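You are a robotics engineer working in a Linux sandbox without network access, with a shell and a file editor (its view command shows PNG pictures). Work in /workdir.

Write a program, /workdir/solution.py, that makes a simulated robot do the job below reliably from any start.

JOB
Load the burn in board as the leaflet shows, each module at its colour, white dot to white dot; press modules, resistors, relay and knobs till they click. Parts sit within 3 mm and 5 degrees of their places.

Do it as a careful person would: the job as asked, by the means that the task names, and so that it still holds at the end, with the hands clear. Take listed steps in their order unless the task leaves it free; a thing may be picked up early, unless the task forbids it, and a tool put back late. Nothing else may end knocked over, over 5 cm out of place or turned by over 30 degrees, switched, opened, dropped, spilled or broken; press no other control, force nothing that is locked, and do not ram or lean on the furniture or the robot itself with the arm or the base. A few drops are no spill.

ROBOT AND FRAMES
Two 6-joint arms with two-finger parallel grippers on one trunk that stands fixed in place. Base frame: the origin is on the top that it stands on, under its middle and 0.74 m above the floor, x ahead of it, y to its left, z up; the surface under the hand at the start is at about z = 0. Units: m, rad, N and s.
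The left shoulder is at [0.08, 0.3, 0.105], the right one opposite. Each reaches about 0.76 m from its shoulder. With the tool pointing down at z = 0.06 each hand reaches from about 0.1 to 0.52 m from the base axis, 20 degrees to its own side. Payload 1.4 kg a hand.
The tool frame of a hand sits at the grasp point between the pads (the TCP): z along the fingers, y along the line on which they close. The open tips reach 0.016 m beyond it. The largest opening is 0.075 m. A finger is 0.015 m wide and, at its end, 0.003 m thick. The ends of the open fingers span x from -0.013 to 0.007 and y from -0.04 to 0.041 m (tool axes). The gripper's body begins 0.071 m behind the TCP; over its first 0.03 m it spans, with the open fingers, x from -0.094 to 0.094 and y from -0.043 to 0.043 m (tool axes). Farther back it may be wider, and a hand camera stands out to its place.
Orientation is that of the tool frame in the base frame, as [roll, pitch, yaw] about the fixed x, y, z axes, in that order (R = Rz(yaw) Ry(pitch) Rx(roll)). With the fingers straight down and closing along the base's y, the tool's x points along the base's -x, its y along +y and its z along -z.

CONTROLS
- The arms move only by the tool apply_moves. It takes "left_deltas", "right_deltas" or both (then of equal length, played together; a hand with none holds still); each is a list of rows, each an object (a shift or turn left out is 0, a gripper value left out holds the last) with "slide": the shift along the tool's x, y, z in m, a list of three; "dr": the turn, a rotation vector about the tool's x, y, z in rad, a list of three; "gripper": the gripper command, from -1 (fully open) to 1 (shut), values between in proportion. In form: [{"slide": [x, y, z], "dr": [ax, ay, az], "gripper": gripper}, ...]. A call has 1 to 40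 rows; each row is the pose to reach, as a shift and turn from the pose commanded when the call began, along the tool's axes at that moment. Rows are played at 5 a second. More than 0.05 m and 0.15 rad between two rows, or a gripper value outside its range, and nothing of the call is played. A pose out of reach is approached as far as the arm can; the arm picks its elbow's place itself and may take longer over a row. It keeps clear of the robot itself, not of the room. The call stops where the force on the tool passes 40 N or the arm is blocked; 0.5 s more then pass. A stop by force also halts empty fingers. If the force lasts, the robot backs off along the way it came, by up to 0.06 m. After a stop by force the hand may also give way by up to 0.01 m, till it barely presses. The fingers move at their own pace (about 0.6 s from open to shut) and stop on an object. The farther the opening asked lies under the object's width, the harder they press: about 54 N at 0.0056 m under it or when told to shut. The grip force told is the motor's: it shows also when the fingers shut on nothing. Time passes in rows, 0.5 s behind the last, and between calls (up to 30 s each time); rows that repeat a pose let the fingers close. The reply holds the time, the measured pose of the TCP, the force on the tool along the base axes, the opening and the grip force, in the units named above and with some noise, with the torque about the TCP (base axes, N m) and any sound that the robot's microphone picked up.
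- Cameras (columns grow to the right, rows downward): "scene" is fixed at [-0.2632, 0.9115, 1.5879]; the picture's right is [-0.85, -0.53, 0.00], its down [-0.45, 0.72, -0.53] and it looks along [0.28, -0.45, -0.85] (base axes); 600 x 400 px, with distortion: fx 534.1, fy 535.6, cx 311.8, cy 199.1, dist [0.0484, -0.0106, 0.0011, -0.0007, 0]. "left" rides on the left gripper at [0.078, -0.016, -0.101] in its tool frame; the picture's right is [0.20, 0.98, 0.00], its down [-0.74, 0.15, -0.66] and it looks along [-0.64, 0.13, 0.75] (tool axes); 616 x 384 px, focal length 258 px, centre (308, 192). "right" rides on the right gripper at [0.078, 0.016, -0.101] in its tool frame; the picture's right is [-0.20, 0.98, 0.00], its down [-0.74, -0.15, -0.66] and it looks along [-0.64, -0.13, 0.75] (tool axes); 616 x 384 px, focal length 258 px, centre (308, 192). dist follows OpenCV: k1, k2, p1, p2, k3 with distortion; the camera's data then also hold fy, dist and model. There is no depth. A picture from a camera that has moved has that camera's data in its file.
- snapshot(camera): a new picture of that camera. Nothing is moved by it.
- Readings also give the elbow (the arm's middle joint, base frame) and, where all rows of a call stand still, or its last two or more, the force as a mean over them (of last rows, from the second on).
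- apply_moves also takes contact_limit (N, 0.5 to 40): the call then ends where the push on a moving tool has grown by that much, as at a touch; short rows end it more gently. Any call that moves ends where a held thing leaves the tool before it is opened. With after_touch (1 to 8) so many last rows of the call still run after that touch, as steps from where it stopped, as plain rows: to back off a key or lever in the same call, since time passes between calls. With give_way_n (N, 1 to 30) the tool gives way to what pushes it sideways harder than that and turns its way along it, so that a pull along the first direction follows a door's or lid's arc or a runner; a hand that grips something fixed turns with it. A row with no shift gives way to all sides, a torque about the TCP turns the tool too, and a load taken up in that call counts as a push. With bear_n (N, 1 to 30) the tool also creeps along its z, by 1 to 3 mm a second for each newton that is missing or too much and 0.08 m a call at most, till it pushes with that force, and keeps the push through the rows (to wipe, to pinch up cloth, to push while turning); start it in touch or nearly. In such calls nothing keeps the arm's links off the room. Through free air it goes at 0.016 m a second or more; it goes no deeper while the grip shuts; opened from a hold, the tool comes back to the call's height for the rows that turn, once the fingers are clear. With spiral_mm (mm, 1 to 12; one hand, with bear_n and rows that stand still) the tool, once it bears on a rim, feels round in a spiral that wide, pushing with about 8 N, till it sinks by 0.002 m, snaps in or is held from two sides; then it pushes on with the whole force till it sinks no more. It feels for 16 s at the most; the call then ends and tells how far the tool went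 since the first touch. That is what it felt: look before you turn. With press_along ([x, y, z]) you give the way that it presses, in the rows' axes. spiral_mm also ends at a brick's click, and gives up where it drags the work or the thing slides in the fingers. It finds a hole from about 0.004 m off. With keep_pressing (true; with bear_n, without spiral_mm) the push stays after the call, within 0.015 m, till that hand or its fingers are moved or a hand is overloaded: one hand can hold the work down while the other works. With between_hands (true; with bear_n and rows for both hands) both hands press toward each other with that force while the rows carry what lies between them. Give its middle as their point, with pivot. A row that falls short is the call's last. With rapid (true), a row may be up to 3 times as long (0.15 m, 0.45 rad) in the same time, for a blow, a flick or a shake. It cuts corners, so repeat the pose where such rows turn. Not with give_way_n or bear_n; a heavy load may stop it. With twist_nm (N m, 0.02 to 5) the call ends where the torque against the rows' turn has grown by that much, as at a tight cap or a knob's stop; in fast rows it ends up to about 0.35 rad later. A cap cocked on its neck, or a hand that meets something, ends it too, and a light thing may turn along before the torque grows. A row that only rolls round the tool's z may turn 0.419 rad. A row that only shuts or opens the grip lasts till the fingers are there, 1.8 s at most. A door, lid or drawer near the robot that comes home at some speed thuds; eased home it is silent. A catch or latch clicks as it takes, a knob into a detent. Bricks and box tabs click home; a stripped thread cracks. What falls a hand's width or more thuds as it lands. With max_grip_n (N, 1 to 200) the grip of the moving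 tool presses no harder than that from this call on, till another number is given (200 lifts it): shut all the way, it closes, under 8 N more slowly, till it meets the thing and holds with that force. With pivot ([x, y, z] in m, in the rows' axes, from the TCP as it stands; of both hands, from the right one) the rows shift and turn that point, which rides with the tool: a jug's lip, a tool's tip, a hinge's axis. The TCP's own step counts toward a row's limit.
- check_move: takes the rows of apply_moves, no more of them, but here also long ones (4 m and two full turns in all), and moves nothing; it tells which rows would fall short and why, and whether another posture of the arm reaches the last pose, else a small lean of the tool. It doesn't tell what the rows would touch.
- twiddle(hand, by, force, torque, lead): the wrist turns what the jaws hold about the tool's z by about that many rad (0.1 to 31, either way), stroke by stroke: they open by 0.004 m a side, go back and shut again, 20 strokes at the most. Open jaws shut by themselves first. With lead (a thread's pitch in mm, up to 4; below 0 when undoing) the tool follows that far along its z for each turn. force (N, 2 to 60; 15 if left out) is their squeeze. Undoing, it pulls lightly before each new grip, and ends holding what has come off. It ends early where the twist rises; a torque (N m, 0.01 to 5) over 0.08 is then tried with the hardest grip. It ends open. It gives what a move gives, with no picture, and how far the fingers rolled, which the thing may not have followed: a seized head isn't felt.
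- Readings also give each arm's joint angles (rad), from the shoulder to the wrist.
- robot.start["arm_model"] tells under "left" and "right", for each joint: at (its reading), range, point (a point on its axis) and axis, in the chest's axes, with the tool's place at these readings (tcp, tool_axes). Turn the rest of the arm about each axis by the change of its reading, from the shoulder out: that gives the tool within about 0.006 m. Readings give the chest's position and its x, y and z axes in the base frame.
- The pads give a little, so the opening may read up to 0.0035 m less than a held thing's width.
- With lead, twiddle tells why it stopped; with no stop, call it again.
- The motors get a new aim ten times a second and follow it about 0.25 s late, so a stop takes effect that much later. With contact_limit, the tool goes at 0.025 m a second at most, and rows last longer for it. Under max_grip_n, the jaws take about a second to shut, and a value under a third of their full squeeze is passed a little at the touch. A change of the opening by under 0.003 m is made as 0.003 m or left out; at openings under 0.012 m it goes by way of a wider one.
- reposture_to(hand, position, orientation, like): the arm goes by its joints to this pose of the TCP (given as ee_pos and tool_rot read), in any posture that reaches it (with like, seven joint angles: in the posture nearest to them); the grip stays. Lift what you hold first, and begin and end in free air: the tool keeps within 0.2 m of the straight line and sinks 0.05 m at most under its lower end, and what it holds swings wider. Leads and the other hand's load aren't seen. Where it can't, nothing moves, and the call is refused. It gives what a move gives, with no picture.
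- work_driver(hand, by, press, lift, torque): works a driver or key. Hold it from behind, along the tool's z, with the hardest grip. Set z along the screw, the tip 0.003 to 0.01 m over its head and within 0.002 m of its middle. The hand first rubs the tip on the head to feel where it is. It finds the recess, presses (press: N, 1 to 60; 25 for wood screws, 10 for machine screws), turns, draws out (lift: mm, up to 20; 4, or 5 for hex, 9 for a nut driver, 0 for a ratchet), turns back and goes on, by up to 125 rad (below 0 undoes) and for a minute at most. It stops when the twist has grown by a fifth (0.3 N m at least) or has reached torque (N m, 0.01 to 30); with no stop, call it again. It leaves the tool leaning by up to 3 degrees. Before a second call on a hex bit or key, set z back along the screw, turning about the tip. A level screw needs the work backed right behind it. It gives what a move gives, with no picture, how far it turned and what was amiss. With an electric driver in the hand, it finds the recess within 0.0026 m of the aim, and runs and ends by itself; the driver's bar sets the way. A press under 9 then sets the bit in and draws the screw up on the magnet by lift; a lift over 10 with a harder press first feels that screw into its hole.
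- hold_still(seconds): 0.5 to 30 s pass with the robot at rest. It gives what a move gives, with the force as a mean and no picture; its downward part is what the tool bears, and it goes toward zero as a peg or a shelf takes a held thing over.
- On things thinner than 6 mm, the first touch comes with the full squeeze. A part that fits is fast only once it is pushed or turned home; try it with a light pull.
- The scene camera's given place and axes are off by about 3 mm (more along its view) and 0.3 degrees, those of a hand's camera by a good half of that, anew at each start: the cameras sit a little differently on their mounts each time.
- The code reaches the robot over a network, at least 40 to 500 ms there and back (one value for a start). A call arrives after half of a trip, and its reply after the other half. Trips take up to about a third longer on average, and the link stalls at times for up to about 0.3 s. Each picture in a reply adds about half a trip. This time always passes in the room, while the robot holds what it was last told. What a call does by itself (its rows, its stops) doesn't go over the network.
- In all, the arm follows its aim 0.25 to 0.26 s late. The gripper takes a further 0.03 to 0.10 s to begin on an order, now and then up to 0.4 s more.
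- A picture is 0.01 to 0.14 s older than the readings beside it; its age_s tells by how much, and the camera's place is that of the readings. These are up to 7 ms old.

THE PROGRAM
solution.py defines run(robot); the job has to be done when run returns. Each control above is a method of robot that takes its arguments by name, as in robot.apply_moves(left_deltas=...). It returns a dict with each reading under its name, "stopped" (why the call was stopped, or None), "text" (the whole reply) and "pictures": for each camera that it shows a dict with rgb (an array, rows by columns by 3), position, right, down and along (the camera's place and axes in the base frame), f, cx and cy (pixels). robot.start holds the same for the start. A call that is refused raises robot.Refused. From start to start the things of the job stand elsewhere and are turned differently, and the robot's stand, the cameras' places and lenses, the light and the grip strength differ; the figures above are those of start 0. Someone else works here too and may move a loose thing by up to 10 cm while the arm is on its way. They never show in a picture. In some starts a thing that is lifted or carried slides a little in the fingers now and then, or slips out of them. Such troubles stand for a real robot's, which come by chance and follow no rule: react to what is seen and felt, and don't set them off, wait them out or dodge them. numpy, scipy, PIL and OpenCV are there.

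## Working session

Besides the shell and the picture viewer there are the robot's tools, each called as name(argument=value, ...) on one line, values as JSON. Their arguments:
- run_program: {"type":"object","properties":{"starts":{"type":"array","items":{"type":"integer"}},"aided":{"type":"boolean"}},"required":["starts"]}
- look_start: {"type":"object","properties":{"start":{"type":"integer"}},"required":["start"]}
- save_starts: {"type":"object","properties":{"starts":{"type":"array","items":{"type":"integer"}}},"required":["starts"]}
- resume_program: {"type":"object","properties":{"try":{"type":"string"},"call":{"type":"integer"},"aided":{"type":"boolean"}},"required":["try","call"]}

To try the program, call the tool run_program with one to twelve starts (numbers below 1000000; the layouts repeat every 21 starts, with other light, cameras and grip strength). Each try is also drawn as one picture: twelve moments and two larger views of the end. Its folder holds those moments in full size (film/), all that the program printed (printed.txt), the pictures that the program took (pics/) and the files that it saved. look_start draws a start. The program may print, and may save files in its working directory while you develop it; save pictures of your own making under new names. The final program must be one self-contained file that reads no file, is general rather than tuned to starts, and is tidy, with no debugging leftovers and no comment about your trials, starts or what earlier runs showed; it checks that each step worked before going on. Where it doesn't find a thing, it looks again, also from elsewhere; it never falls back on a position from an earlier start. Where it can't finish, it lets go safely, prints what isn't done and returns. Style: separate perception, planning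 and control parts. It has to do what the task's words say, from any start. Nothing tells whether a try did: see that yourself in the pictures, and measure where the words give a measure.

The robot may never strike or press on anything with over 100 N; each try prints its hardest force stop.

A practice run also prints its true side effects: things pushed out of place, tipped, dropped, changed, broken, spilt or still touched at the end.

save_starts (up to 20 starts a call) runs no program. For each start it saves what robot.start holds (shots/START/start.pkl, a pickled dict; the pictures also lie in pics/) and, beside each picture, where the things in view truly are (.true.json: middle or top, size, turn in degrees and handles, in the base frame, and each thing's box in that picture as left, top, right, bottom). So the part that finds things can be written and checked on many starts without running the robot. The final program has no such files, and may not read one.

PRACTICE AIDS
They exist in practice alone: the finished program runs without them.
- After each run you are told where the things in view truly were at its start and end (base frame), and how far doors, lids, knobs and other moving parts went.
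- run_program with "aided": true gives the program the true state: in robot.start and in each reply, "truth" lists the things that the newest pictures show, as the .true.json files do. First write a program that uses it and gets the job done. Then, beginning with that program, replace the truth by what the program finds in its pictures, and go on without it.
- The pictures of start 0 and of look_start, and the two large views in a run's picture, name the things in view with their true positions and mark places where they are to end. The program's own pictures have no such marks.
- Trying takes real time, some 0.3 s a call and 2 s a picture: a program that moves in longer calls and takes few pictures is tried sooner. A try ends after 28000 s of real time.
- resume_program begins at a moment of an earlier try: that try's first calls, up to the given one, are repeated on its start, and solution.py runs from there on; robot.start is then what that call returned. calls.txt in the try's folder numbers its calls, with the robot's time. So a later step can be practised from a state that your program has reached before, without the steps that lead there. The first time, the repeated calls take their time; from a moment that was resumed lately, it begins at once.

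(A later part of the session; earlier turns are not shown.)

View /workdir/start0/pics/000_scene.png

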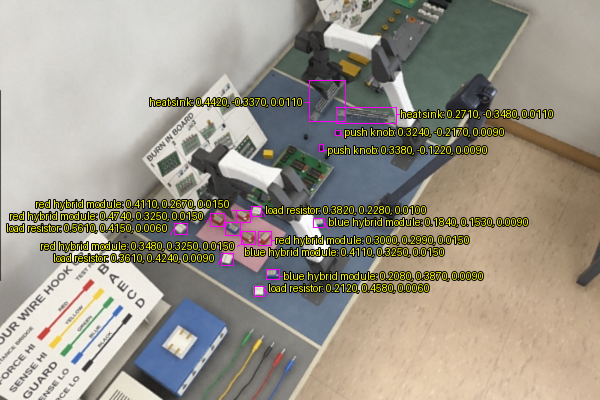

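```bash
cd /workdir; cat tmp/m.py tmp/z.py tmp/ex.py tmp/kcal.py tmp/board3.py; python -c "
import pickle
b=pickle.load(open('tmp/b2.pkl','rb'));print(type(b));print({k:round(float(v),2) for k,v in (b[0] if isinstance(b,tuple) else b).items()})"; ls runs/005_start9 runs/005_start9/x runs/004_start0/x shots/0 shots/0/pics; cat shots/0/pics/*scene.true.json | head -60
```

```text
import cv2,numpy as np,sys
# usage: m.py out cols scale rot files...
out,cols,sc,rot=sys.argv[1],int(sys.argv[2]),float(sys.argv[3]),int(sys.argv[4])
ims=[]
for f in sys.argv[5:]:
    im=cv2.imread(f)
    if rot: im=cv2.rotate(im,cv2.ROTATE_180)
    im=cv2.resize(im,None,fx=sc,fy=sc,interpolation=cv2.INTER_CUBIC)
    cv2.putText(im,f.split('/')[-1],(5,18),0,0.6,(0,255,255),2)
    ims.append(im)
H=max(i.shape[0] for i in ims);W=max(i.shape[1] for i in ims)
ims=[np.pad(i,((0,H-i.shape[0]),(0,W-i.shape[1]),(0,0))) for i in ims]
while len(ims)%cols: ims.append(np.zeros_like(ims[0]))
cv2.imwrite(out,np.vstack([np.hstack(ims[i:i+cols]) for i in range(0,len(ims),cols)]))
import cv2,numpy as np,sys,glob
# z.py out cols scale  file:cx:cy:halfw:halfh ... (coords in 180-rotated picture)
out,cols,sc=sys.argv[1],int(sys.argv[2]),float(sys.argv[3])
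ims=[]
for a in sys.argv[4:]:
    f,*v=a.split(':');cx,cy,w,h=map(int,v[:4]);g=float(v[4]) if len(v)>4 else 1
    im=cv2.rotate(cv2.imread(glob.glob(f)[0]),cv2.ROTATE_180)
    im=np.pad(im,((200,200),(200,200),(0,0)))[200+cy-h:200+cy+h,200+cx-w:200+cx+w]
    im=(255*(im/255.)**(1/g)).astype(np.uint8)
    ims.append(cv2.resize(im,None,fx=sc,fy=sc,interpolation=cv2.INTER_CUBIC))
H=max(i.shape[0] for i in ims);W=max(i.shape[1] for i in ims)
ims=[np.pad(i,((0,H-i.shape[0]),(0,W-i.shape[1]),(0,0))) for i in ims]
while len(ims)%cols: ims.append(np.zeros_like(ims[0]))
cv2.imwrite(out,np.vstack([np.hstack(ims[i:i+cols]) for i in range(0,len(ims),cols)]))
import pickle,sys,cv2,os
log=pickle.load(open(sys.argv[1]+'/log.pkl','rb'))
os.makedirs(sys.argv[1]+'/x',exist_ok=True)
i=0
for e in log:
    if e['kind']=='snap':
        cv2.imwrite(f"{sys.argv[1]}/x/{i:03d}_{e['tag']}_{e['cam']}.png",e['pic']['rgb'][...,::-1]);i+=1
print(i)
import sys; sys.path.insert(0,'/workdir/src')
from dev import *
obs=pickle.load(open('tmp/b3.pkl','rb'))
def grav(h,a):
    R,p,P,A=X.frames(h,a)
    ms=[(1.2,(P[1]+P[2])/2,1),(1.0,(P[2]+P[3])/2,2),(.45,(P[3]+P[4])/2+0,3),(.4,P[4],4),(.7,p+R@[-.04,0,-.09],5)]
    t=np.zeros(6)
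    for m,c,last in ms:
        for j in range(last+1): t[j]+=A[j]@np.cross(c-P[j],[0,0,-9.81*m])
    return t
def model(o,x,use):
    a=o['a'];d=x['off'].copy()
    if 'g' in use: d=d+x['g']*grav(o['h'],a)
    if 'b' in use: d=d+x['b']*o['dir']
    if 'e' in use: d=d+x['e']*o['err']
    if 's' in use: d=d+x['s']*(a-[0,.5,1.3,1.3,0,0])
    if 'sg' in use: d=d+x['sg']*np.tanh(grav(o['h'],a)/.1)
    T=pose(*X.fk(o['h'],a+d))
    if 'base' in use:
        c=shift(.06,.3*SIDE[o['h']],0);T=c@from_vector(x['base'])@inverse(c)@T
    return T@from_vector(x['m']*([1,1,1,1,1,1] if 'm' in use else [1,1,1,0,0,0]))@o['mount']
for use in (['g'],['g','b'],['g','e'],['g','s'],['g','sg'],['g','base'],['g','m'],['g','b','s','sg','base','m']):
  for st in ('start0','start9'):
    O=[o for o in obs if st in o['run']]
    keys=['off','m']+[u for u in use if u!='m']
    sig=dict(off=.05,m=.003,g=.05,b=.02,e=1,s=.03,sg=.02,base=.01)
    def un(x): return {h:{k:x[4+(i*len(keys)+j)*6:][:6] for j,k in enumerate(keys)} for i,h in enumerate(HANDS)}
    def f(x,raw=False):
        Bd=pose(rot_z(x[2])[:3,:3],(x[0],x[1],x[3]));p=un(x)
        r=np.array([to_vector(inverse(model(o,p[o['h']],use)@inverse(o['mount']))@Bd@inverse(o['T'])@inverse(o['mount'])) for o in O])
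        if raw: return r
        return np.r_[(r/[.001,.001,.001,.004,.004,.004]).ravel(),np.concatenate([p[h][k]/sig[k] for h in HANDS for k in keys])]
    r=least_squares(f,np.r_[.35,0,-1.57,.02,np.zeros(12*len(keys))],loss='soft_l1',f_scale=2)
    res=f(r.x,True);print(use,st,len(O),r.x[:4],'rms mm/mrad',(res.std(0)*1e3).round(1))
    if len(use)!=2 or 'b' in use:
        for h in HANDS: print('    ',h,' '.join(f'{k}:{(v*1e3).round(1)}' for k,v in un(r.x)[h].items()))
import sys; sys.path.insert(0,'/workdir/tmp')
from board0 import *
P=pickle.load(open('tmp/b2.pkl','rb'))[0];B=build(P)
out=[]
for run,T0 in (('004_start0',pose(rot_z(-1.56)[:3,:3],(.338,.078,.026))),('004_start9',pose(rot_z(-1.53)[:3,:3],(.352,-.025,.026))),('005_start9',pose(rot_z(-1.53)[:3,:3],(.352,-.025,.026)))):
  log=pickle.load(open(f'runs/{run}/log.pkl','rb'))
  prev={};dirs={}
  for e in log:
    if e['kind']!='snap':
        for h in HANDS:
            a=X.toa(h,e['r'][h+'_joint angles'])
            if h in prev: dirs[h]=np.clip(dirs.get(h,0)+(a-prev[h])/.02,-1,1)
            prev[h]=a
        continue
    if e['tag'] not in('board','side'): continue
    v=mkview(e);T1=inverse(v.camera)@T0;best=None
    rng=np.random.default_rng(0)
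    for k in range(12):
        root=np.hstack([np.diag([.008,.008,.001,0,0,.02])[:,[0,1,5]],adjoint(inverse(T1))@np.diag([.004]*3+[.03]*3)])
        T=T1@from_vector(root@rng.standard_normal(9)*.7*(k>0))
        T=search_pose(v,B,T,root,rounds=14,count=200,blurs=(5,3,2,1))
        f=fit_edges(v,B,T,spread(.02,.02,.02,.2,.2,.2),reaches=(5,4,3,2,1.5,1.5,1.5))
        if best is None or f.quality>best.quality: best=f
        if f.quality>.75: break
    print(k,'%.2f'%best.quality,end=' | ')
    h=e['cam']
    if best.quality>.7 and best.count>150: out.append(dict(run=run,h=h,T=best.pose,info=best.information,cam=v.camera,mount=v.mount,a=X.ik(h,*X.meas(h,e['r']),-.1),dir=dirs[h].copy(),err=X.ik(h,*X.meas(h,e['r']),-.1)-e['cmd'] if e['h']==h else np.zeros(6)))
pickle.dump(out,open('tmp/b3.pkl','wb'));print(len(out))
<class 'tuple'>
{'pitch': 48.0, 'yb': 15.77, 'yf': -52.22, 'yr': 71.33, 'rx': 114.01, 'ry': 72.35, 'cx': 8.99, 'cp': 4.2, 'cw': 4.35, 'ch': 1.82, 'zf': 4.01, 'sw': 32.68, 'sd': 46.77, 'sh': 8.84, 'dx': -10.49, 'dy': -28.39, 'dr': 3.73, 'px': 6.05, 'pw': 21.18, 'pd': 10.61, 'hx': 120.05, 'hy': 80.03, 'hr': 4.58, 'bx': 131.92, 'by1': 93.74, 'by0': -90.03, 'mx': 137.44, 'my1': 95.42, 'my0': -93.47, 'mz': -2.89, 'mb': -10.62, 's1': 89.99, 's0': -86.15, 'sx': 126.0, 'st': 2.31, 'rw': 34.65, 'rd': 17.68, 'rh': 8.77, 'rcx': 9.98, 'qw': 28.59, 'qd': 29.36, 'qh': 8.35, 'qcx': 6.98, 'postx': 107.97, 'hexr': 5.56, 'hexh': 20.68, 'pinr': 2.95, 'pinh': 36.65, 'tipr': 2.05, 'hexa': -1.53}
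runs/004_start0/x:
000_board_left.png
001_board_left.png
002_board_left.png
003_board_left.png
004_board_left.png
005_board_left.png
006_board_left.png
007_board_left.png
008_board_left.png
009_board_left.png
010_board_left.png
011_board_left.png
012_board_left.png
013_board_left.png
014_board_left.png
015_board_left.png
016_leaflet_left.png
017_leaflet_left.png
018_leaflet_left.png
019_leaflet_left.png
020_leaflet_left.png
021_leaflet_left.png
022_leaflet_left.png
023_board_right.png
024_board_right.png
025_board_right.png
026_board_right.png
027_board_right.png
028_board_right.png
029_board_right.png
030_board_right.png
031_board_right.png
032_board_right.png
033_board_right.png
034_board_right.png
035_board_right.png
036_board_right.png
037_board_right.png
038_board_right.png

runs/005_start9:
calls.txt
film
film.png
log.pkl
pics
printed.txt
solution.py
x

runs/005_start9/x:
000_fing_left.png
001_fing_left.png
002_fing_left.png
003_fing_left.png
004_fing_left.png
005_fing_right.png
006_fing_right.png
007_fing_right.png
008_fing_right.png
009_fing_right.png
010_side_right.png
011_board_left.png
012_side_right.png
013_board_left.png
014_side_right.png
015_board_left.png
016_side_right.png
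017_board_left.png
018_side_right.png
019_board_left.png
020_side_right.png
021_board_left.png
022_relay_right.png
023_relay_right.png
024_relay_right.png
025_relay_right.png
026_relay_right.png
027_sink_right.png
028_sink_right.png
029_sink_right.png
030_knob_right.png
031_knob_right.png
032_res_left.png
033_res_left.png
034_res_left.png
035_mod_left.png
036_mod_left.png
037_mod_left.png

shots/0:
pics
start.pkl

shots/0/pics:
000_left.json
000_left.png
000_left.true.json
000_right.json
000_right.png
000_right.true.json
000_scene.json
000_scene.png
000_scene.true.json
{"time_s": 0.0, "things": [{"name": "heat sink", "centre": [0.271, -0.348, 0.011], "size": [0.236, 0.03, 0.021], "yaw": -157.0, "tilt": 0, "foot_top_z": [0.0, 0.021], "box": [336, 107, 396, 123]}, {"name": "heat sink", "centre": [0.442, -0.337, 0.011], "size": [0.236, 0.03, 0.021], "yaw": -89.0, "tilt": 0, "foot_top_z": [0.0, 0.021], "box": [309, 80, 345, 121]}, {"name": "red hybrid module", "centre": [0.348, 0.325, 0.015], "size": [0.026, 0.04, 0.017], "yaw": -90.0, "tilt": 0, "foot_top_z": [0.006, 0.023], "box": [241, 231, 255, 244]}, {"name": "blue hybrid module", "centre": [0.184, 0.153, 0.009], "size": [0.026, 0.04, 0.017], "yaw": 128.0, "tilt": 0, "foot_top_z": [0.0, 0.017], "box": [313, 218, 324, 227]}, {"name": "blue hybrid module", "centre": [0.411, 0.325, 0.015], "size": [0.026, 0.04, 0.017], "yaw": 90.0, "tilt": 0, "foot_top_z": [0.006, 0.023], "box": [225, 222, 240, 235]}, {"name": "red hybrid module", "centre": [0.411, 0.267, 0.015], "size": [0.026, 0.04, 0.017], "yaw": -90.0, "tilt": 0, "foot_top_z": [0.006, 0.023], "box": [236, 210, 250, 222]}, {"name": "blue hybrid module", "centre": [0.49, 0.243, 0.015], "size": [0.026, 0.04, 0.017], "yaw": 8.0, "tilt": 0, "foot_top_z": [0.006, 0.023]}, {"name":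 "red hybrid module", "centre": [0.474, 0.325, 0.015], "size": [0.026, 0.04, 0.017], "yaw": 90.0, "tilt": 0, "foot_top_z": [0.006, 0.023], "box": [210, 213, 224, 226]}, {"name": "blue hybrid module", "centre": [0.208, 0.387, 0.009], "size": [0.026, 0.04, 0.017], "yaw": -56.0, "tilt": 0, "foot_top_z": [0.0, 0.017], "box": [266, 269, 279, 279]}, {"name": "red hybrid module", "centre": [0.3, 0.299, 0.015], "size": [0.026, 0.04, 0.017], "yaw": 176.0, "tilt": 0, "foot_top_z": [0.006, 0.023], "box": [258, 231, 271, 245]}, {"name": "load resistor", "centre": [0.561, 0.415, 0.006], "size": [0.028, 0.012, 0.028], "yaw": -4.0, "tilt": 90, "foot_top_z": [0.0, 0.012], "box": [174, 223, 187, 234]}, {"name": "load resistor", "centre": [0.361, 0.424, 0.009], "size": [0.028, 0.012, 0.028], "yaw": 107.0, "tilt": 93, "foot_top_z": [0.0, 0.019], "box": [221, 253, 233, 265]}, {"name": "load resistor", "centre": [0.212, 0.458, 0.006], "size": [0.028, 0.012, 0.028], "yaw": 32.0, "tilt": 90, "foot_top_z": [0.0, 0.012], "box": [254, 286, 264, 296]}, {"name": "load resistor", "centre": [0.382, 0.228, 0.01], "size": [0.028, 0.012, 0.028], "yaw": -159.0, "tilt": 79, "foot_top_z": [0.0, 0.019], "box": [251, 206, 261, 216]}, {"name": "push knob", "centre": [0.324, -0.217, 0.009], "size": [0.016, 0.016, 0.018], "yaw": 124.0, "tilt": 0, "foot_top_z": [0.0, 0.018], "box": [335, 130, 340, 135]}, {"name": "push knob", "centre": [0.338, -0.122, 0.009], "size": [0.016, 0.016, 0.018], "yaw": 104.0, "tilt": 0, "foot_top_z": [0.0, 0.018], "box": [319, 144, 323, 151]}]}
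```

```bash
cd /workdir; python tmp/m.py tmp/a.png 3 1.0 1 runs/005_start9/x/02[2-9]* runs/005_start9/x/03[0-3]*; python tmp/m.py tmp/b.png 2 1.5 1 runs/004_start0/x/017* runs/004_start0/x/019* runs/004_start0/x/004* runs/005_start9/x/035*
```

```text
(no output)
```

View /workdir/tmp/a.png

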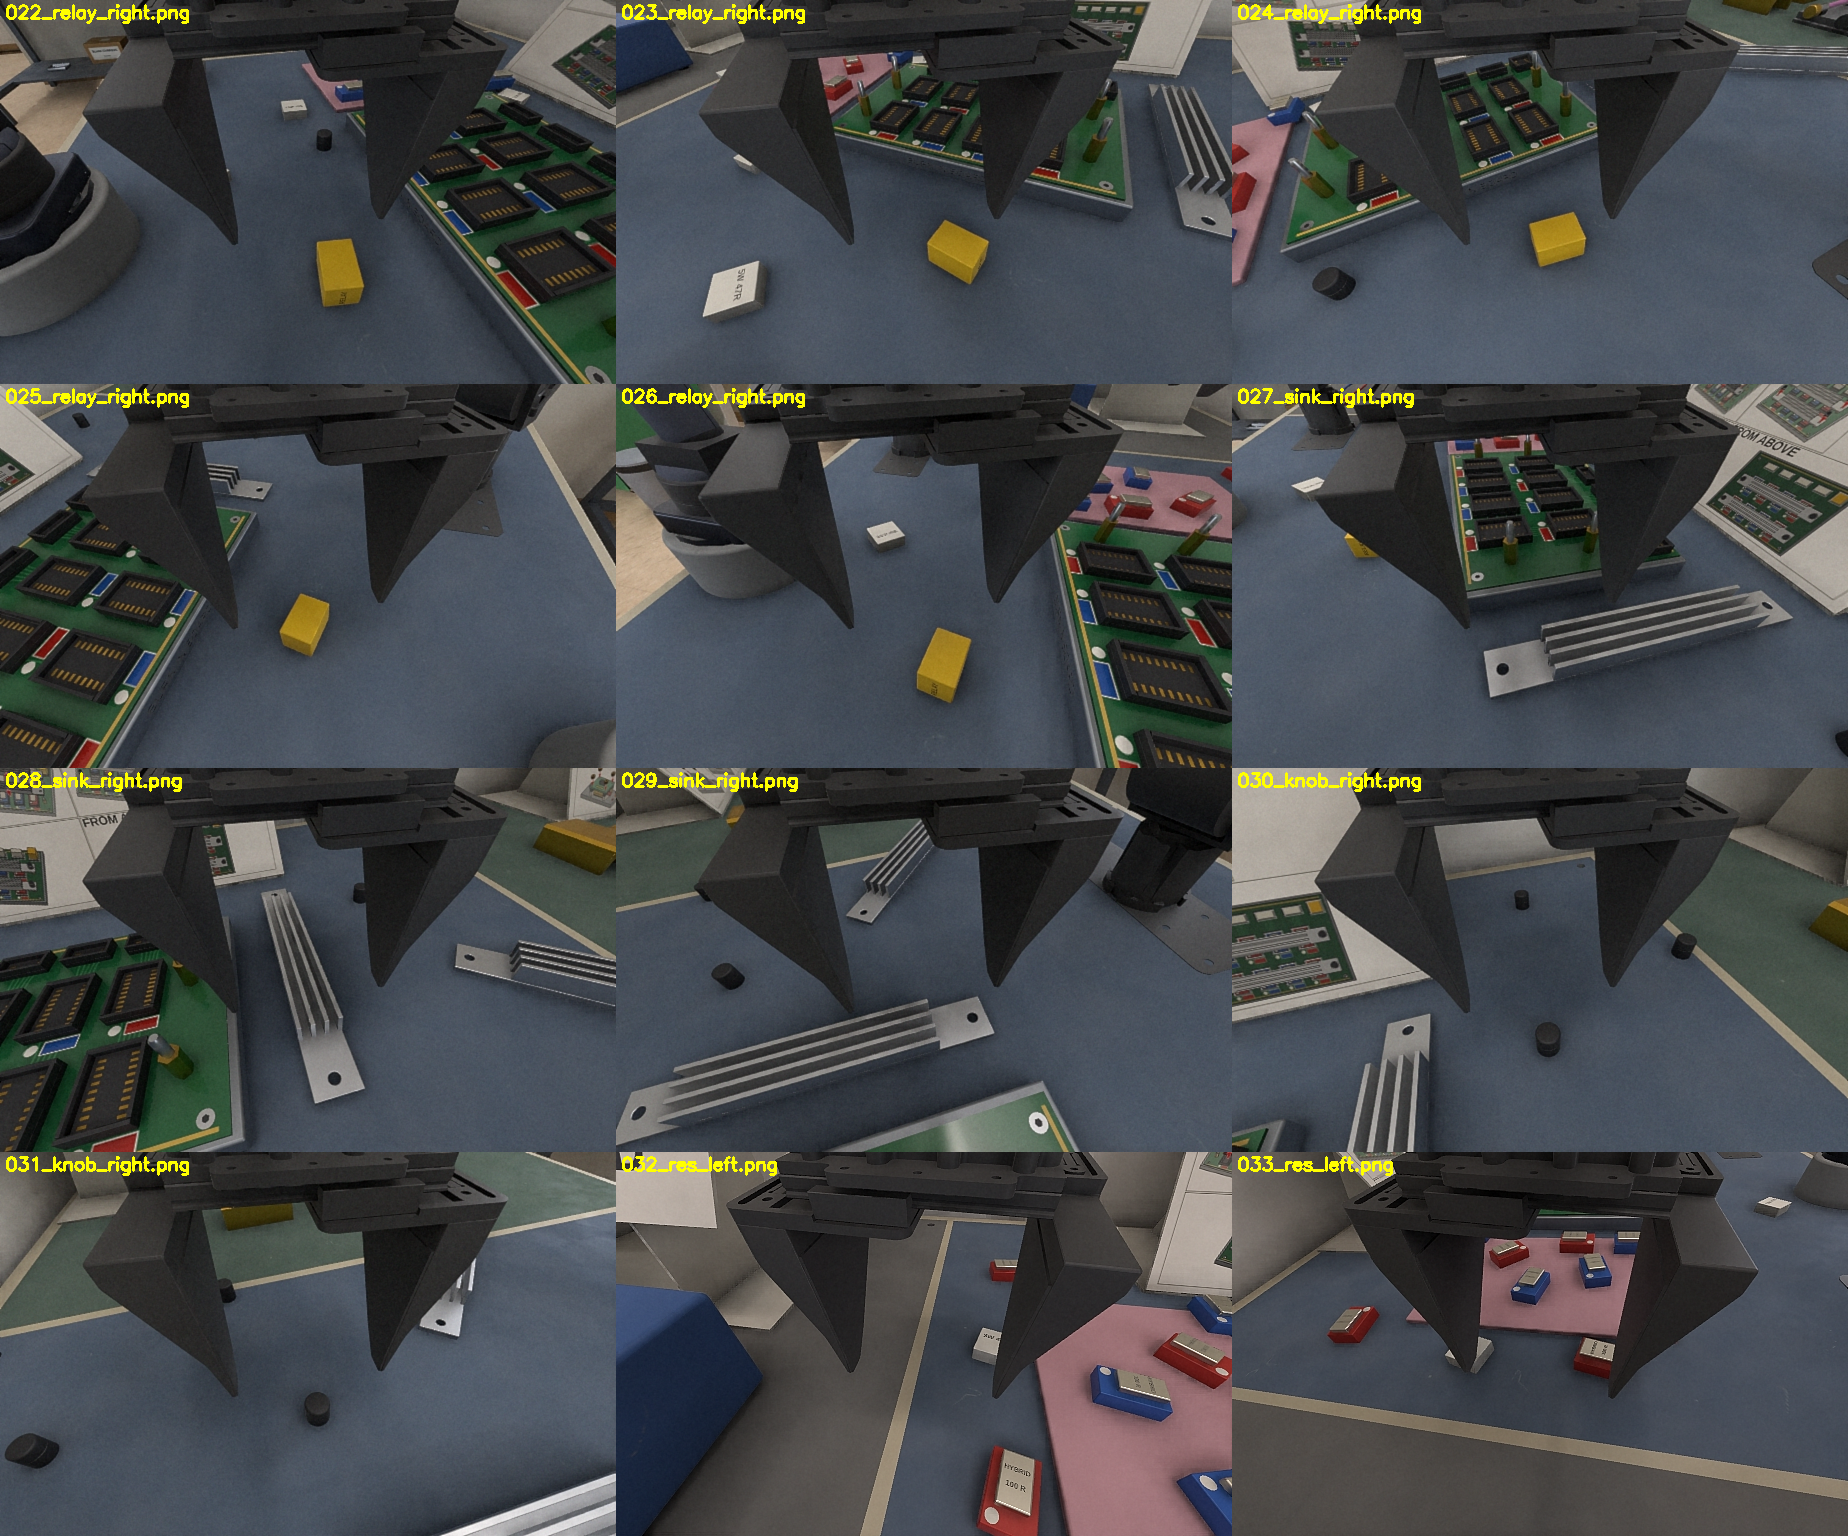

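View /workdir/tmp/b.png

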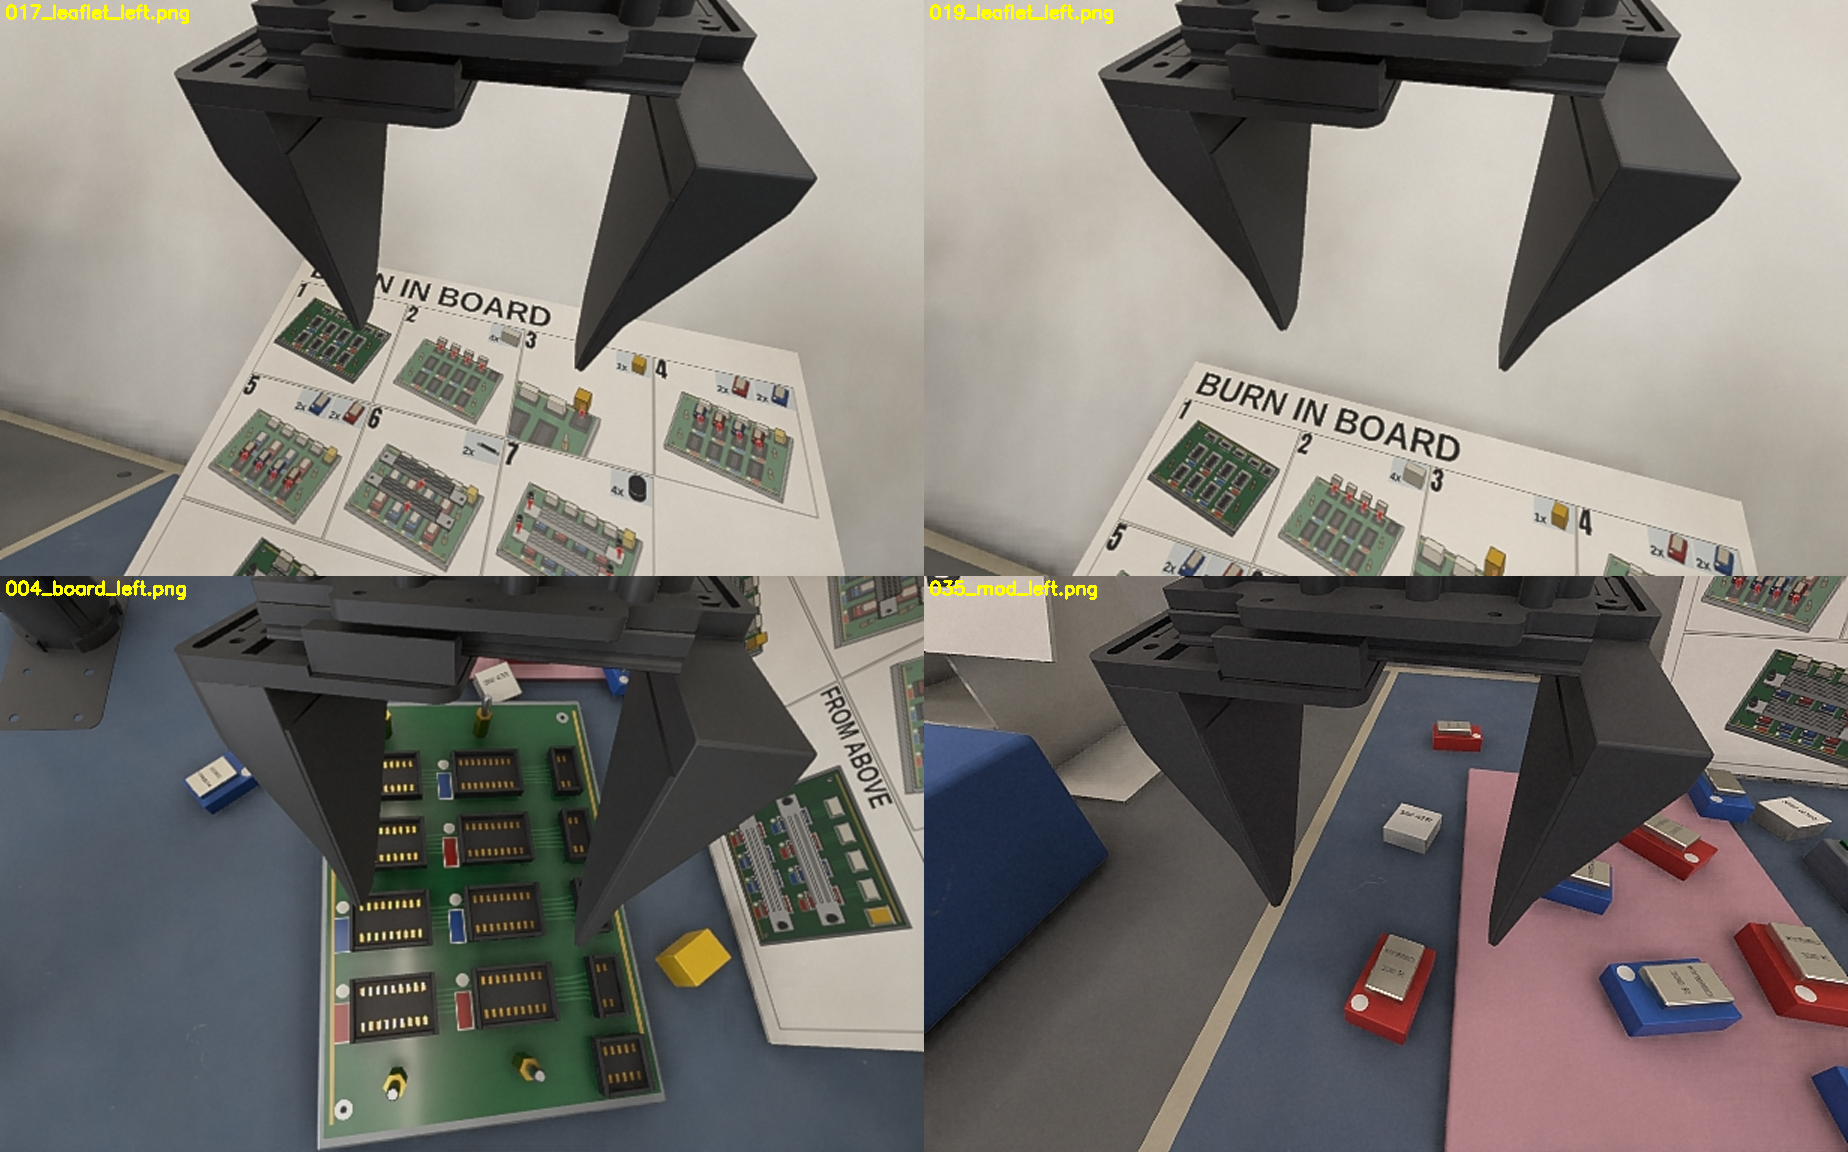

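```bash
cd /workdir; cat src/exp1.py; cat tmp/fr.py; python tmp/fr.py 2>&1 | head -90
```

```text
def run(robot):
    log=[]
    rng=np.random.default_rng(1)
    arms={h:Arm(robot,h,log) for h in SIDE}
    print(arms['left'].last['text'])
    for h in SIDE:
        A=arms[h];s=SIDE[h]
        home=A.a.copy()
        n=0
        while n<16:
            yaw=rng.uniform(-140,70)*s;pitch=rng.uniform(-35,15);roll=rng.uniform(-20,20)
            R=down(yaw,pitch,roll)
            tgt=np.array([rng.uniform(.33,.41),rng.uniform(-.03,.08)*s,0.01])
            cam=np.array([.078,-.016*s,-.101]);ray=R@np.array([-.37,.07*s,.93])
            dist=rng.uniform(.19,.27)
            p=tgt-ray*dist-R@cam
            if p[2]<0.085 or p[0]>0.44 or ik(h,R,p,.05) is None: continue
            a=ik(h,R,p)
            if min(fk(h,A.a+(a-A.a)*t)[1][2] for t in np.linspace(0,1,20))<0.083: continue
            if frames(h,a)[2][3,0]>0.52: continue
            A.goa(a,hold=3);A.snap(tag='board');n+=1
        if h=='left':
            for p,y,pt,ro in [([.42,.2,.2],0,30,0),([.47,.2,.25],0,50,0),([.5,.2,.33],0,50,0),([.5,.1,.33],0,50,0),([.5,.0,.33],0,50,0),([.5,.0,.25],0,50,0),([.42,.2,.2],0,30,0)]:
                A.go(p,down(y,pt,ro));A.snap(tag='leaflet')
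        A.goa(home)
    # friction tests
    A=arms['left']
    A.go([.36,.15,.11],down(0,10),hold=3)
    for ax in range(3):
        for d in [1,2,3,4,6,8,10,12,11,10,9,8,6,4,2,0]:
            p=np.array([.36,.15,.11]);p[ax]+=d*1e-3
            A.go(p,down(0,10),hold=2)
    for i in range(3):
        A.last=robot.hold_still(seconds=1.0);A.note('hold')
    pickle.dump(log,open('log.pkl','wb'))
import sys; sys.path.insert(0,'src')
from explib import *
np.set_printoptions(precision=1,suppress=True,linewidth=200)
names={}
for run in ('004_start0','004_start9'):
  log=pickle.load(open(f'runs/{run}/log.pkl','rb'))
  for e in log:
    if e['kind']=='snap':
        for t in e['truth'] or []: names.setdefault(t['name'],t)
  print(run)
  prev={}
  mv=[e for e in log if e['kind']!='snap']
  for i,e in enumerate(mv):
    h=e['h'];a=ik(h,*meas(h,e['r']),-.1)
    if h in prev and (run=='004_start0' and (i<14 or i>len(mv)-53 and i<len(mv)-18 or i>len(mv)-4)):
        print(h[0],'dcmd',(e['cmd']-prev[h])*1e3,'err',(a-e['cmd'])*1e3,'perr',(meas(h,e['r'])[1]-fk(h,e['cmd'])[1])*1e3)
    prev[h]=e['cmd']
for n,t in names.items(): print(t)
print(log[3]['keys'] if log[3]['kind']=='snap' else log[4]['keys'])
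004_start0
l dcmd [-544.9  139.2 -167.4 -188.  -250.5  -22.7] err [  7.  -19.4  18.9  14.8  14.8   9. ] perr [-3.7  8.1  2.3]
l dcmd [ -221.9   -29.5   -89.7   174.7   212.8 -1102. ] err [  4.9   4.5   9.   -7.7 -13.1  12.7] perr [-0.5 -0.1 -4.6]
l dcmd [-122.8  231.3 -260.    80.5  228.5  343.6] err [  5.7 -26.3  33.1 -23.3 -17.2  -8.8] perr [-0.4  0.6  2.1]
l dcmd [ 189.3 -221.6  402.1   -5.6   -5.6 2083.7] err [ -6.9  24.3 -13.4  -6.3  -4.8  -9.3] perr [ 0.8 -5.1 -6. ]
l dcmd [ 215.7 -442.5  602.2 -461.9 -549.8  467.7] err [ -7.   22.7 -16.8  18.8  19.1 -11.4] perr [-0.1  0.1 -5.6]
l dcmd [ -333.3   569.9  -843.6   486.8   562.5 -1238.8] err [  4.2 -23.   19.8 -14.6 -11.3  12. ] perr [-0.7 -0.2  3.9]
l dcmd [ 310.3   46.5   83.6 -137.9 -538.2   91.5] err [ -5.6 -21.8 -11.   12.3  18.5  -6.5] perr [-0.4  0.9 10. ]
l dcmd [ -77.7   21.1 -133.4   67.4  197.8 -626.3] err [  7.4 -15.3   7.6  -8.8  -9.4  10.7] perr [1.4 0.4 4.6]
l dcmd [  68.6 -274.8  352.7 -163.4 -107.2 1652.3] err [ -4.2  28.7 -22.   21.3  16.3 -14.6] perr [ 0.1  0.6 -7.7]
l dcmd [ -196.   -296.9   439.3  -272.1   145.9 -2604.3] err [  6.9  20.3 -10.6  12.9 -15.6  10.7] perr [-0.8  0.2 -4.7]
l dcmd [ 114.4  369.9 -494.2  477.4  148.4 2269.2] err [ -7.8 -18.9  19.7 -12.6  -9.6 -13.7] perr [-4.4 -2.3  2.5]
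l dcmd [  -8.2 -422.4  682.4 -590.4 -109.5  263.9] err [  0.3  18.8 -11.5  14.   14.9  -5.4] perr [ 1.2  2.3 -4.6]
l dcmd [-432.1 -192.2  282.9 -248.5   74.8  426.2] err [  0.8  18.5 -13.5  19.9 -11.8  -9.6] perr [-2.  -0.5 -2.3]
l dcmd [ 1.2  3.5 -4.4  0.8 -0.2 -1.2] err [  0.1  15.9  -9.9  18.2 -11.   -6.9] perr [-2.5 -0.5 -2.4]
l dcmd [ 1.2  3.5 -4.4  0.8 -0.2 -1.2] err [ -0.1  11.2  -2.9  15.  -10.4  -5.8] perr [-3.4 -0.1 -2.7]
l dcmd [ 1.2  3.5 -4.4  0.8 -0.2 -1.2] err [ -1.    7.9   1.3  14.2 -10.2  -4.9] perr [-4.3  0.  -2.7]
l dcmd [ 1.2  3.5 -4.4  0.8 -0.2 -1.2] err [ -2.1   4.8   4.9  13.8 -10.1  -3.9] perr [-5.2 -0.  -2.6]
l dcmd [ 2.4  7.  -8.9  1.7 -0.4 -2.4] err [-4.  -1.7 12.8 12.6 -9.7 -2. ] perr [-7.   0.1 -2.5]
l dcmd [ 2.4  7.  -9.   1.8 -0.4 -2.4] err [-6.3 -7.9 16.2 12.  -9.8  2.1] perr [-8.  -0.5 -1.4]
l dcmd [ 2.4  7.1 -9.1  1.9 -0.4 -2.3] err [ -6.2 -12.   11.4  12.9  -8.    3.4] perr [-7.  -0.7  1.1]
l dcmd [ 2.3  7.1 -9.2  1.9 -0.4 -2.3] err [ -7.1 -12.6  14.2   8.7  -7.6   6.1] perr [-6.8 -1.2  0.6]
l dcmd [-1.2 -3.5  4.6 -1.   0.2  1.2] err [-5.8 -8.7  8.8 10.1 -7.8  4.9] perr [-5.7 -1.2  0.7]
l dcmd [-1.2 -3.5  4.6 -1.   0.2  1.2] err [-4.6 -5.2  3.8 11.5 -8.   3.7] perr [-4.7 -1.2  0.8]
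l dcmd [-1.2 -3.5  4.6 -0.9  0.2  1.2] err [-3.4 -1.6 -0.3 12.  -8.2  2.5] perr [-3.7 -1.2  0.7]
l dcmd [-1.2 -3.5  4.5 -0.9  0.2  1.2] err [-2.1  2.3 -5.3 13.  -8.4  1.2] perr [-2.6 -1.2  0.7]
l dcmd [-2.4 -7.   9.  -1.8  0.4  2.4] err [  0.    8.6 -13.4  14.7  -8.7  -0.9] perr [-0.8 -1.2  0.7]
l dcmd [-2.4 -7.   8.9 -1.7  0.4  2.4] err [  0.6  13.5 -11.7  13.1  -9.4  -3.1] perr [-0.8 -1.  -1.3]
l dcmd [-2.4 -7.   8.8 -1.7  0.4  2.4] err [  1.8  20.7 -18.7  16.4  -9.2  -6. ] perr [ 0.3 -0.9 -1.8]
l dcmd [-2.5 -7.   8.8 -1.6  0.4  2.4] err [  3.8  27.4 -19.8  16.4 -11.4  -9.6] perr [ 0.7 -0.6 -3.6]
l dcmd [ 2.6 -1.7  2.2 -0.6 -0.4 -2.6] err [  0.6  27.7 -17.4  14.9  -8.8  -4.4] perr [ 0.2 -1.3 -4.3]
l dcmd [ 2.6 -1.7  2.2 -0.6 -0.4 -2.6] err [ -1.3  24.9 -15.8  13.6  -9.5  -2.7] perr [-0.2 -2.  -3.8]
l dcmd [ 2.6 -1.7  2.1 -0.6 -0.4 -2.6] err [ -2.1  25.9 -17.1  14.   -9.    0.1] perr [-0.1 -2.4 -3.8]
l dcmd [ 2.6 -1.7  2.1 -0.6 -0.4 -2.6] err [ -3.1  25.6 -19.   16.5  -8.6   3. ] perr [-0.3 -2.7 -3.2]
l dcmd [ 5.2 -3.3  4.2 -1.2 -0.8 -5.2] err [ -6.9  23.8 -15.1  14.7  -7.9   6.8] perr [-1.3 -3.7 -3.6]
l dcmd [ 5.3 -3.3  4.1 -1.2 -0.8 -5.2] err [ -8.4  23.1 -17.3  16.2  -6.3  11.4] perr [-1.2 -4.2 -2.8]
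l dcmd [ 5.3 -3.3  4.1 -1.2 -0.8 -5.2] err [ -7.1  23.5 -16.5  15.   -6.4  10.1] perr [-0.9 -3.8 -3.1]
l dcmd [ 5.3 -3.2  4.  -1.2 -0.8 -5.3] err [ -6.7  22.3 -17.9  15.6  -5.5   9.5] perr [-0.6 -3.6 -2.4]
l dcmd [-2.7  1.6 -2.   0.6  0.4  2.6] err [ -4.4  20.4 -15.5  14.1  -5.5   7.2] perr [-0.5 -2.7 -2.4]
l dcmd [-2.7  1.6 -2.   0.6  0.4  2.6] err [ -1.9  18.4 -12.6  13.   -5.9   4.7] perr [-0.6 -1.7 -2.5]
l dcmd [-2.7  1.6 -2.   0.6  0.4  2.6] err [  0.1  16.7 -10.6  12.5  -6.2   2.7] perr [-0.7 -0.9 -2.5]
l dcmd [-2.6  1.6 -2.   0.6  0.4  2.6] err [ 0.  15.9 -9.9 12.5 -6.7 -0.4] perr [-0.9 -0.8 -2.4]
l dcmd [-5.3  3.3 -4.1  1.2  0.8  5.2] err [ 3.8 12.7 -5.9 11.4 -7.3 -4. ] perr [-1.1  0.7 -2.4]
l dcmd [-5.2  3.3 -4.2  1.2  0.8  5.2] err [ 4.7  9.1 -1.8 10.6 -7.8 -6.9] perr [-1.8  1.4 -2.3]
l dcmd [-5.2  3.4 -4.3  1.2  0.8  5.2] err [ 3.6  5.7  1.2 10.5 -8.9 -5.9] perr [-2.7  1.2 -2. ]
l dcmd [-5.2  3.4 -4.3  1.3  0.8  5.1] err [ 5.   2.6  5.6  9.2 -9.2 -7.3] perr [-3.2  2.  -2.1]
l dcmd [ 0.  -0.1 -3.8  3.9  0.   0. ] err [ 5.   2.7  9.   5.6 -9.2 -7.3] perr [-3.2  2.  -3. ]
l dcmd [0. 0. 0. 0. 0. 0.] err [  3.2   2.4 -12.3  14.8  -9.7  -6.3] perr [-0.7 -0.   2.4]
l dcmd [0. 0. 0. 0. 0. 0.] err [  3.2   2.4 -11.9  14.4  -9.7  -6.3] perr [-0.7 -0.   2.3]
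l dcmd [0. 0. 0. 0. 0. 0.] err [  3.1   2.1 -11.1  13.9  -9.7  -6.2] perr [-0.8 -0.   2.2]
004_start9
{'name': 'heat sink', 'centre': [0.271, -0.348, 0.011], 'size': [0.236, 0.03, 0.021], 'yaw': -157.0, 'tilt': 0, 'foot_top_z': [0.0, 0.021]}
{'name': 'red hybrid module', 'centre': [0.348, 0.325, 0.015], 'size': [0.026, 0.04, 0.017], 'yaw': -90.0, 'tilt': 0, 'foot_top_z': [0.006, 0.023]}
{'name': 'blue hybrid module', 'centre': [0.184, 0.153, 0.009], 'size': [0.026, 0.04, 0.017], 'yaw': 128.0, 'tilt': 0, 'foot_top_z': [0.0, 0.017]}
{'name': 'load resistor', 'centre': [0.561, 0.415, 0.006], 'size': [0.028, 0.012, 0.028], 'yaw': -4.0, 'tilt': 90, 'foot_top_z': [0.0, 0.012]}
{'name': 'push knob', 'centre': [0.324, -0.217, 0.009], 'size': [0.016, 0.016, 0.018], 'yaw': 124.0, 'tilt': 0, 'foot_top_z': [0.0, 0.018]}
['stopped', 'text', 'taken', 'truth', 'pictures']
```

```bash
cd /workdir; python - <<'E'
import pickle
log=pickle.load(open('runs/005_start9/log.pkl','rb'))
print(log[3]['r']['text']); print(log[3]['r'].keys()); print(log[0]['r']['text'])
s=pickle.load(open('shots/3/start.pkl','rb')); print(s.keys()); print({k:v for k,v in s['pictures']['scene'].items() if k!='rgb'});print({k:v for k,v in s['pictures']['left'].items() if k!='rgb'}); print(s['arm_model'])
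E
python tmp/m.py tmp/a.png 4 0.8 0 shots/{0,1,2,3,4,5,6,7,8,9,10,11,12,13,14,15,16,17,18,19}/pics/000_scene.png
```

```text
time_s: 6.3
left_ee_pos: [0.5, 0.2743, 0.3453]
left_tool_rot: [-3.13, 1.033, 3.0]
left_ft_force: [-0.5, 0.1, -1.6]
left_mean force: [-0.28, 0.11, -2.06]
left_torque: [0.01, 0.07, 0.07]
left_opening: 0.075
left_grip_force: 0.0
left_joint angles: [0.021, 0.103, 0.0, 1.127, 0.881, 1.456, -0.061]
left_elbow: [0.1071, 0.299, 0.3679]
right_ee_pos: [0.3996, -0.2943, 0.1235]
right_tool_rot: [3.135, 0.002, 3.141]
right_ft_force: [-0.3, 0.8, 0.6]
right_mean force: [0.32, 0.07, 0.89]
right_torque: [0.05, 0.04, -0.03]
right_opening: 0.075
right_grip_force: 0.1
right_joint angles: [0.01, 0.436, 0.0, 1.297, 1.407, 1.564, 0.012]
right_elbow: [0.1909, -0.298, 0.3439]
left joints allow a turn about the tool's z of: [1.92, -2.094]
chest position: [-0.0001, -0.0, 0.1051]
chest axes: [[1.0, 0.0, 0.0], [0.0, 1.0, 0.0], [0.0, 0.0, 1.0]]
dict_keys(['stopped', 'text', 'time_s', 'left_ee_pos', 'left_tool_rot', 'left_ft_force', 'left_mean force', 'left_torque', 'left_opening', 'left_grip_force', 'left_joint angles', 'left_elbow', 'right_ee_pos', 'right_tool_rot', 'right_ft_force', 'right_mean force', 'right_torque', 'right_opening', 'right_grip_force', 'right_joint angles', 'right_elbow', "left joints allow a turn about the tool's z of", 'chest position', 'chest axes', 'truth', 'pictures'])
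time_s: 0.8
left_ee_pos: [0.3971, 0.2934, 0.1217]
left_tool_rot: [-3.131, -0.005, 3.141]
left_ft_force: [-0.4, 0.3, -0.3]
left_torque: [-0.06, 0.04, -0.03]
left_opening: 0.075
left_grip_force: 0.1
left_joint angles: [0.012, 0.431, 0.0, 1.312, 1.401, 1.56, 0.012]
left_elbow: [0.191, 0.2982, 0.345]
right_ee_pos: [0.3968, -0.2949, 0.1266]
right_tool_rot: [3.133, -0.007, 3.138]
right_ft_force: [0.1, 0.9, -0.2]
right_torque: [0.01, -0.02, -0.01]
right_opening: 0.075
right_grip_force: 0.1
right_joint angles: [0.009, 0.435, 0.0, 1.288, 1.426, 1.562, 0.012]
right_elbow: [0.191, -0.2989, 0.344]
chest position: [-0.0001, -0.0, 0.1051]
chest axes: [[1.0, 0.0, 0.0], [0.0, 1.0, 0.0], [0.0, 0.0, 1.0]]
dict_keys(['stopped', 'text', 'time_s', 'left_ee_pos', 'left_tool_rot', 'left_ft_force', 'left_torque', 'left_opening', 'left_grip_force', 'left_joint angles', 'left_elbow', 'right_ee_pos', 'right_tool_rot', 'right_ft_force', 'right_torque', 'right_opening', 'right_grip_force', 'right_joint angles', 'right_elbow', 'chest position', 'chest axes', 'pictures', 'arm_model'])
{'position': array([-0.0883, -0.5178,  0.933 ]), 'right': array([ 0.8339, -0.5519,  0.    ]), 'down': array([-0.4355, -0.658 , -0.6143]), 'along': array([ 0.3391,  0.5123, -0.7891]), 'f': 487.8, 'cx': 311.8, 'cy': 199.1, 'fy': 489.2, 'dist': array([ 0.0484, -0.0106,  0.0011, -0.0007,  0.    ]), 'model': 'radial', 'age_s': 0.106}
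{'position': array([0.3196, 0.2788, 0.2202]), 'right': array([-0.2027,  0.9792, -0.0073]), 'down': array([0.7425, 0.1586, 0.6509]), 'along': array([ 0.6385,  0.1266, -0.7592]), 'f': 258.4, 'cx': 308.0, 'cy': 192.0, 'age_s': 0.052}
{'left': {'at': [0.01187, 0.43179, 0.0, 1.32505, 1.38858, 1.56085, 0.01204], 'range': [[-2.58309, 3.01942], [-1.53589, 2.05949], [0.0, 0.0], [0.03491, 3.05433], [-1.53589, 1.53589], [0.03491, 3.10669], [-2.05949, 2.05949]], 'point': [[0.06, 0.3, -0.0409], [0.08, 0.2997, 0.0], [0.08, 0.2997, 0.0], [0.1905, 0.2984, 0.2398], [0.4423, 0.2954, 0.2534], [0.4815, 0.295, 0.1793], [0.4419, 0.2951, 0.1441]], 'axis': [[0.0, 0.0, -1.0], [0.0119, 0.9999, 0.0], [0.0, 0.0, 0.0], [0.0119, 0.9999, 0.0], [0.0119, 0.9999, 0.0], [0.9999, -0.0119, -0.0039], [0.0041, 0.0099, 0.9999]], 'slides': [False, False, False, False, False, False, False], 'tcp': [0.3974, 0.2938, 0.0133], 'tool_axes': [[-1.0, -0.0002, 0.0041], [-0.0003, 1.0, -0.0099], [-0.0041, -0.0099, -0.9999]]}, 'right': {'at': [0.00942, 0.44017, 0.0, 1.28648, 1.42436, 1.56067, -0.0082], 'range': [[-2.58309, 3.01942], [-1.53589, 2.05949], [0.0, 0.0], [0.03491, 3.05433], [-1.53589, 1.53589], [0.03491, 3.10669], [-2.05949, 2.05949]], 'point': [[0.06, -0.3, -0.0409], [0.08, -0.2998, 0.0], [0.08, -0.2998, 0.0], [0.1925, -0.2987, 0.2389], [0.4438, -0.2964, 0.2601], [0.4826, -0.2961, 0.1857], [0.4428, -0.2961, 0.1508]], 'axis': [[0.0, 0.0, 1.0], [-0.0093, 1.0, 0.0], [0.0, 0.0, 0.0], [-0.0093, 1.0, 0.0], [-0.0093, 1.0, 0.0], [-0.9999, -0.0093, 0.0095], [-0.0096, 0.01, -0.9999]], 'slides': [False, False, False, False, False, False, False], 'tcp': [0.3975, -0.2955, 0.0202], 'tool_axes': [[-0.9998, -0.0175, 0.0094], [-0.0174, 0.9998, 0.0102], [-0.0096, 0.01, -0.9999]]}}
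```

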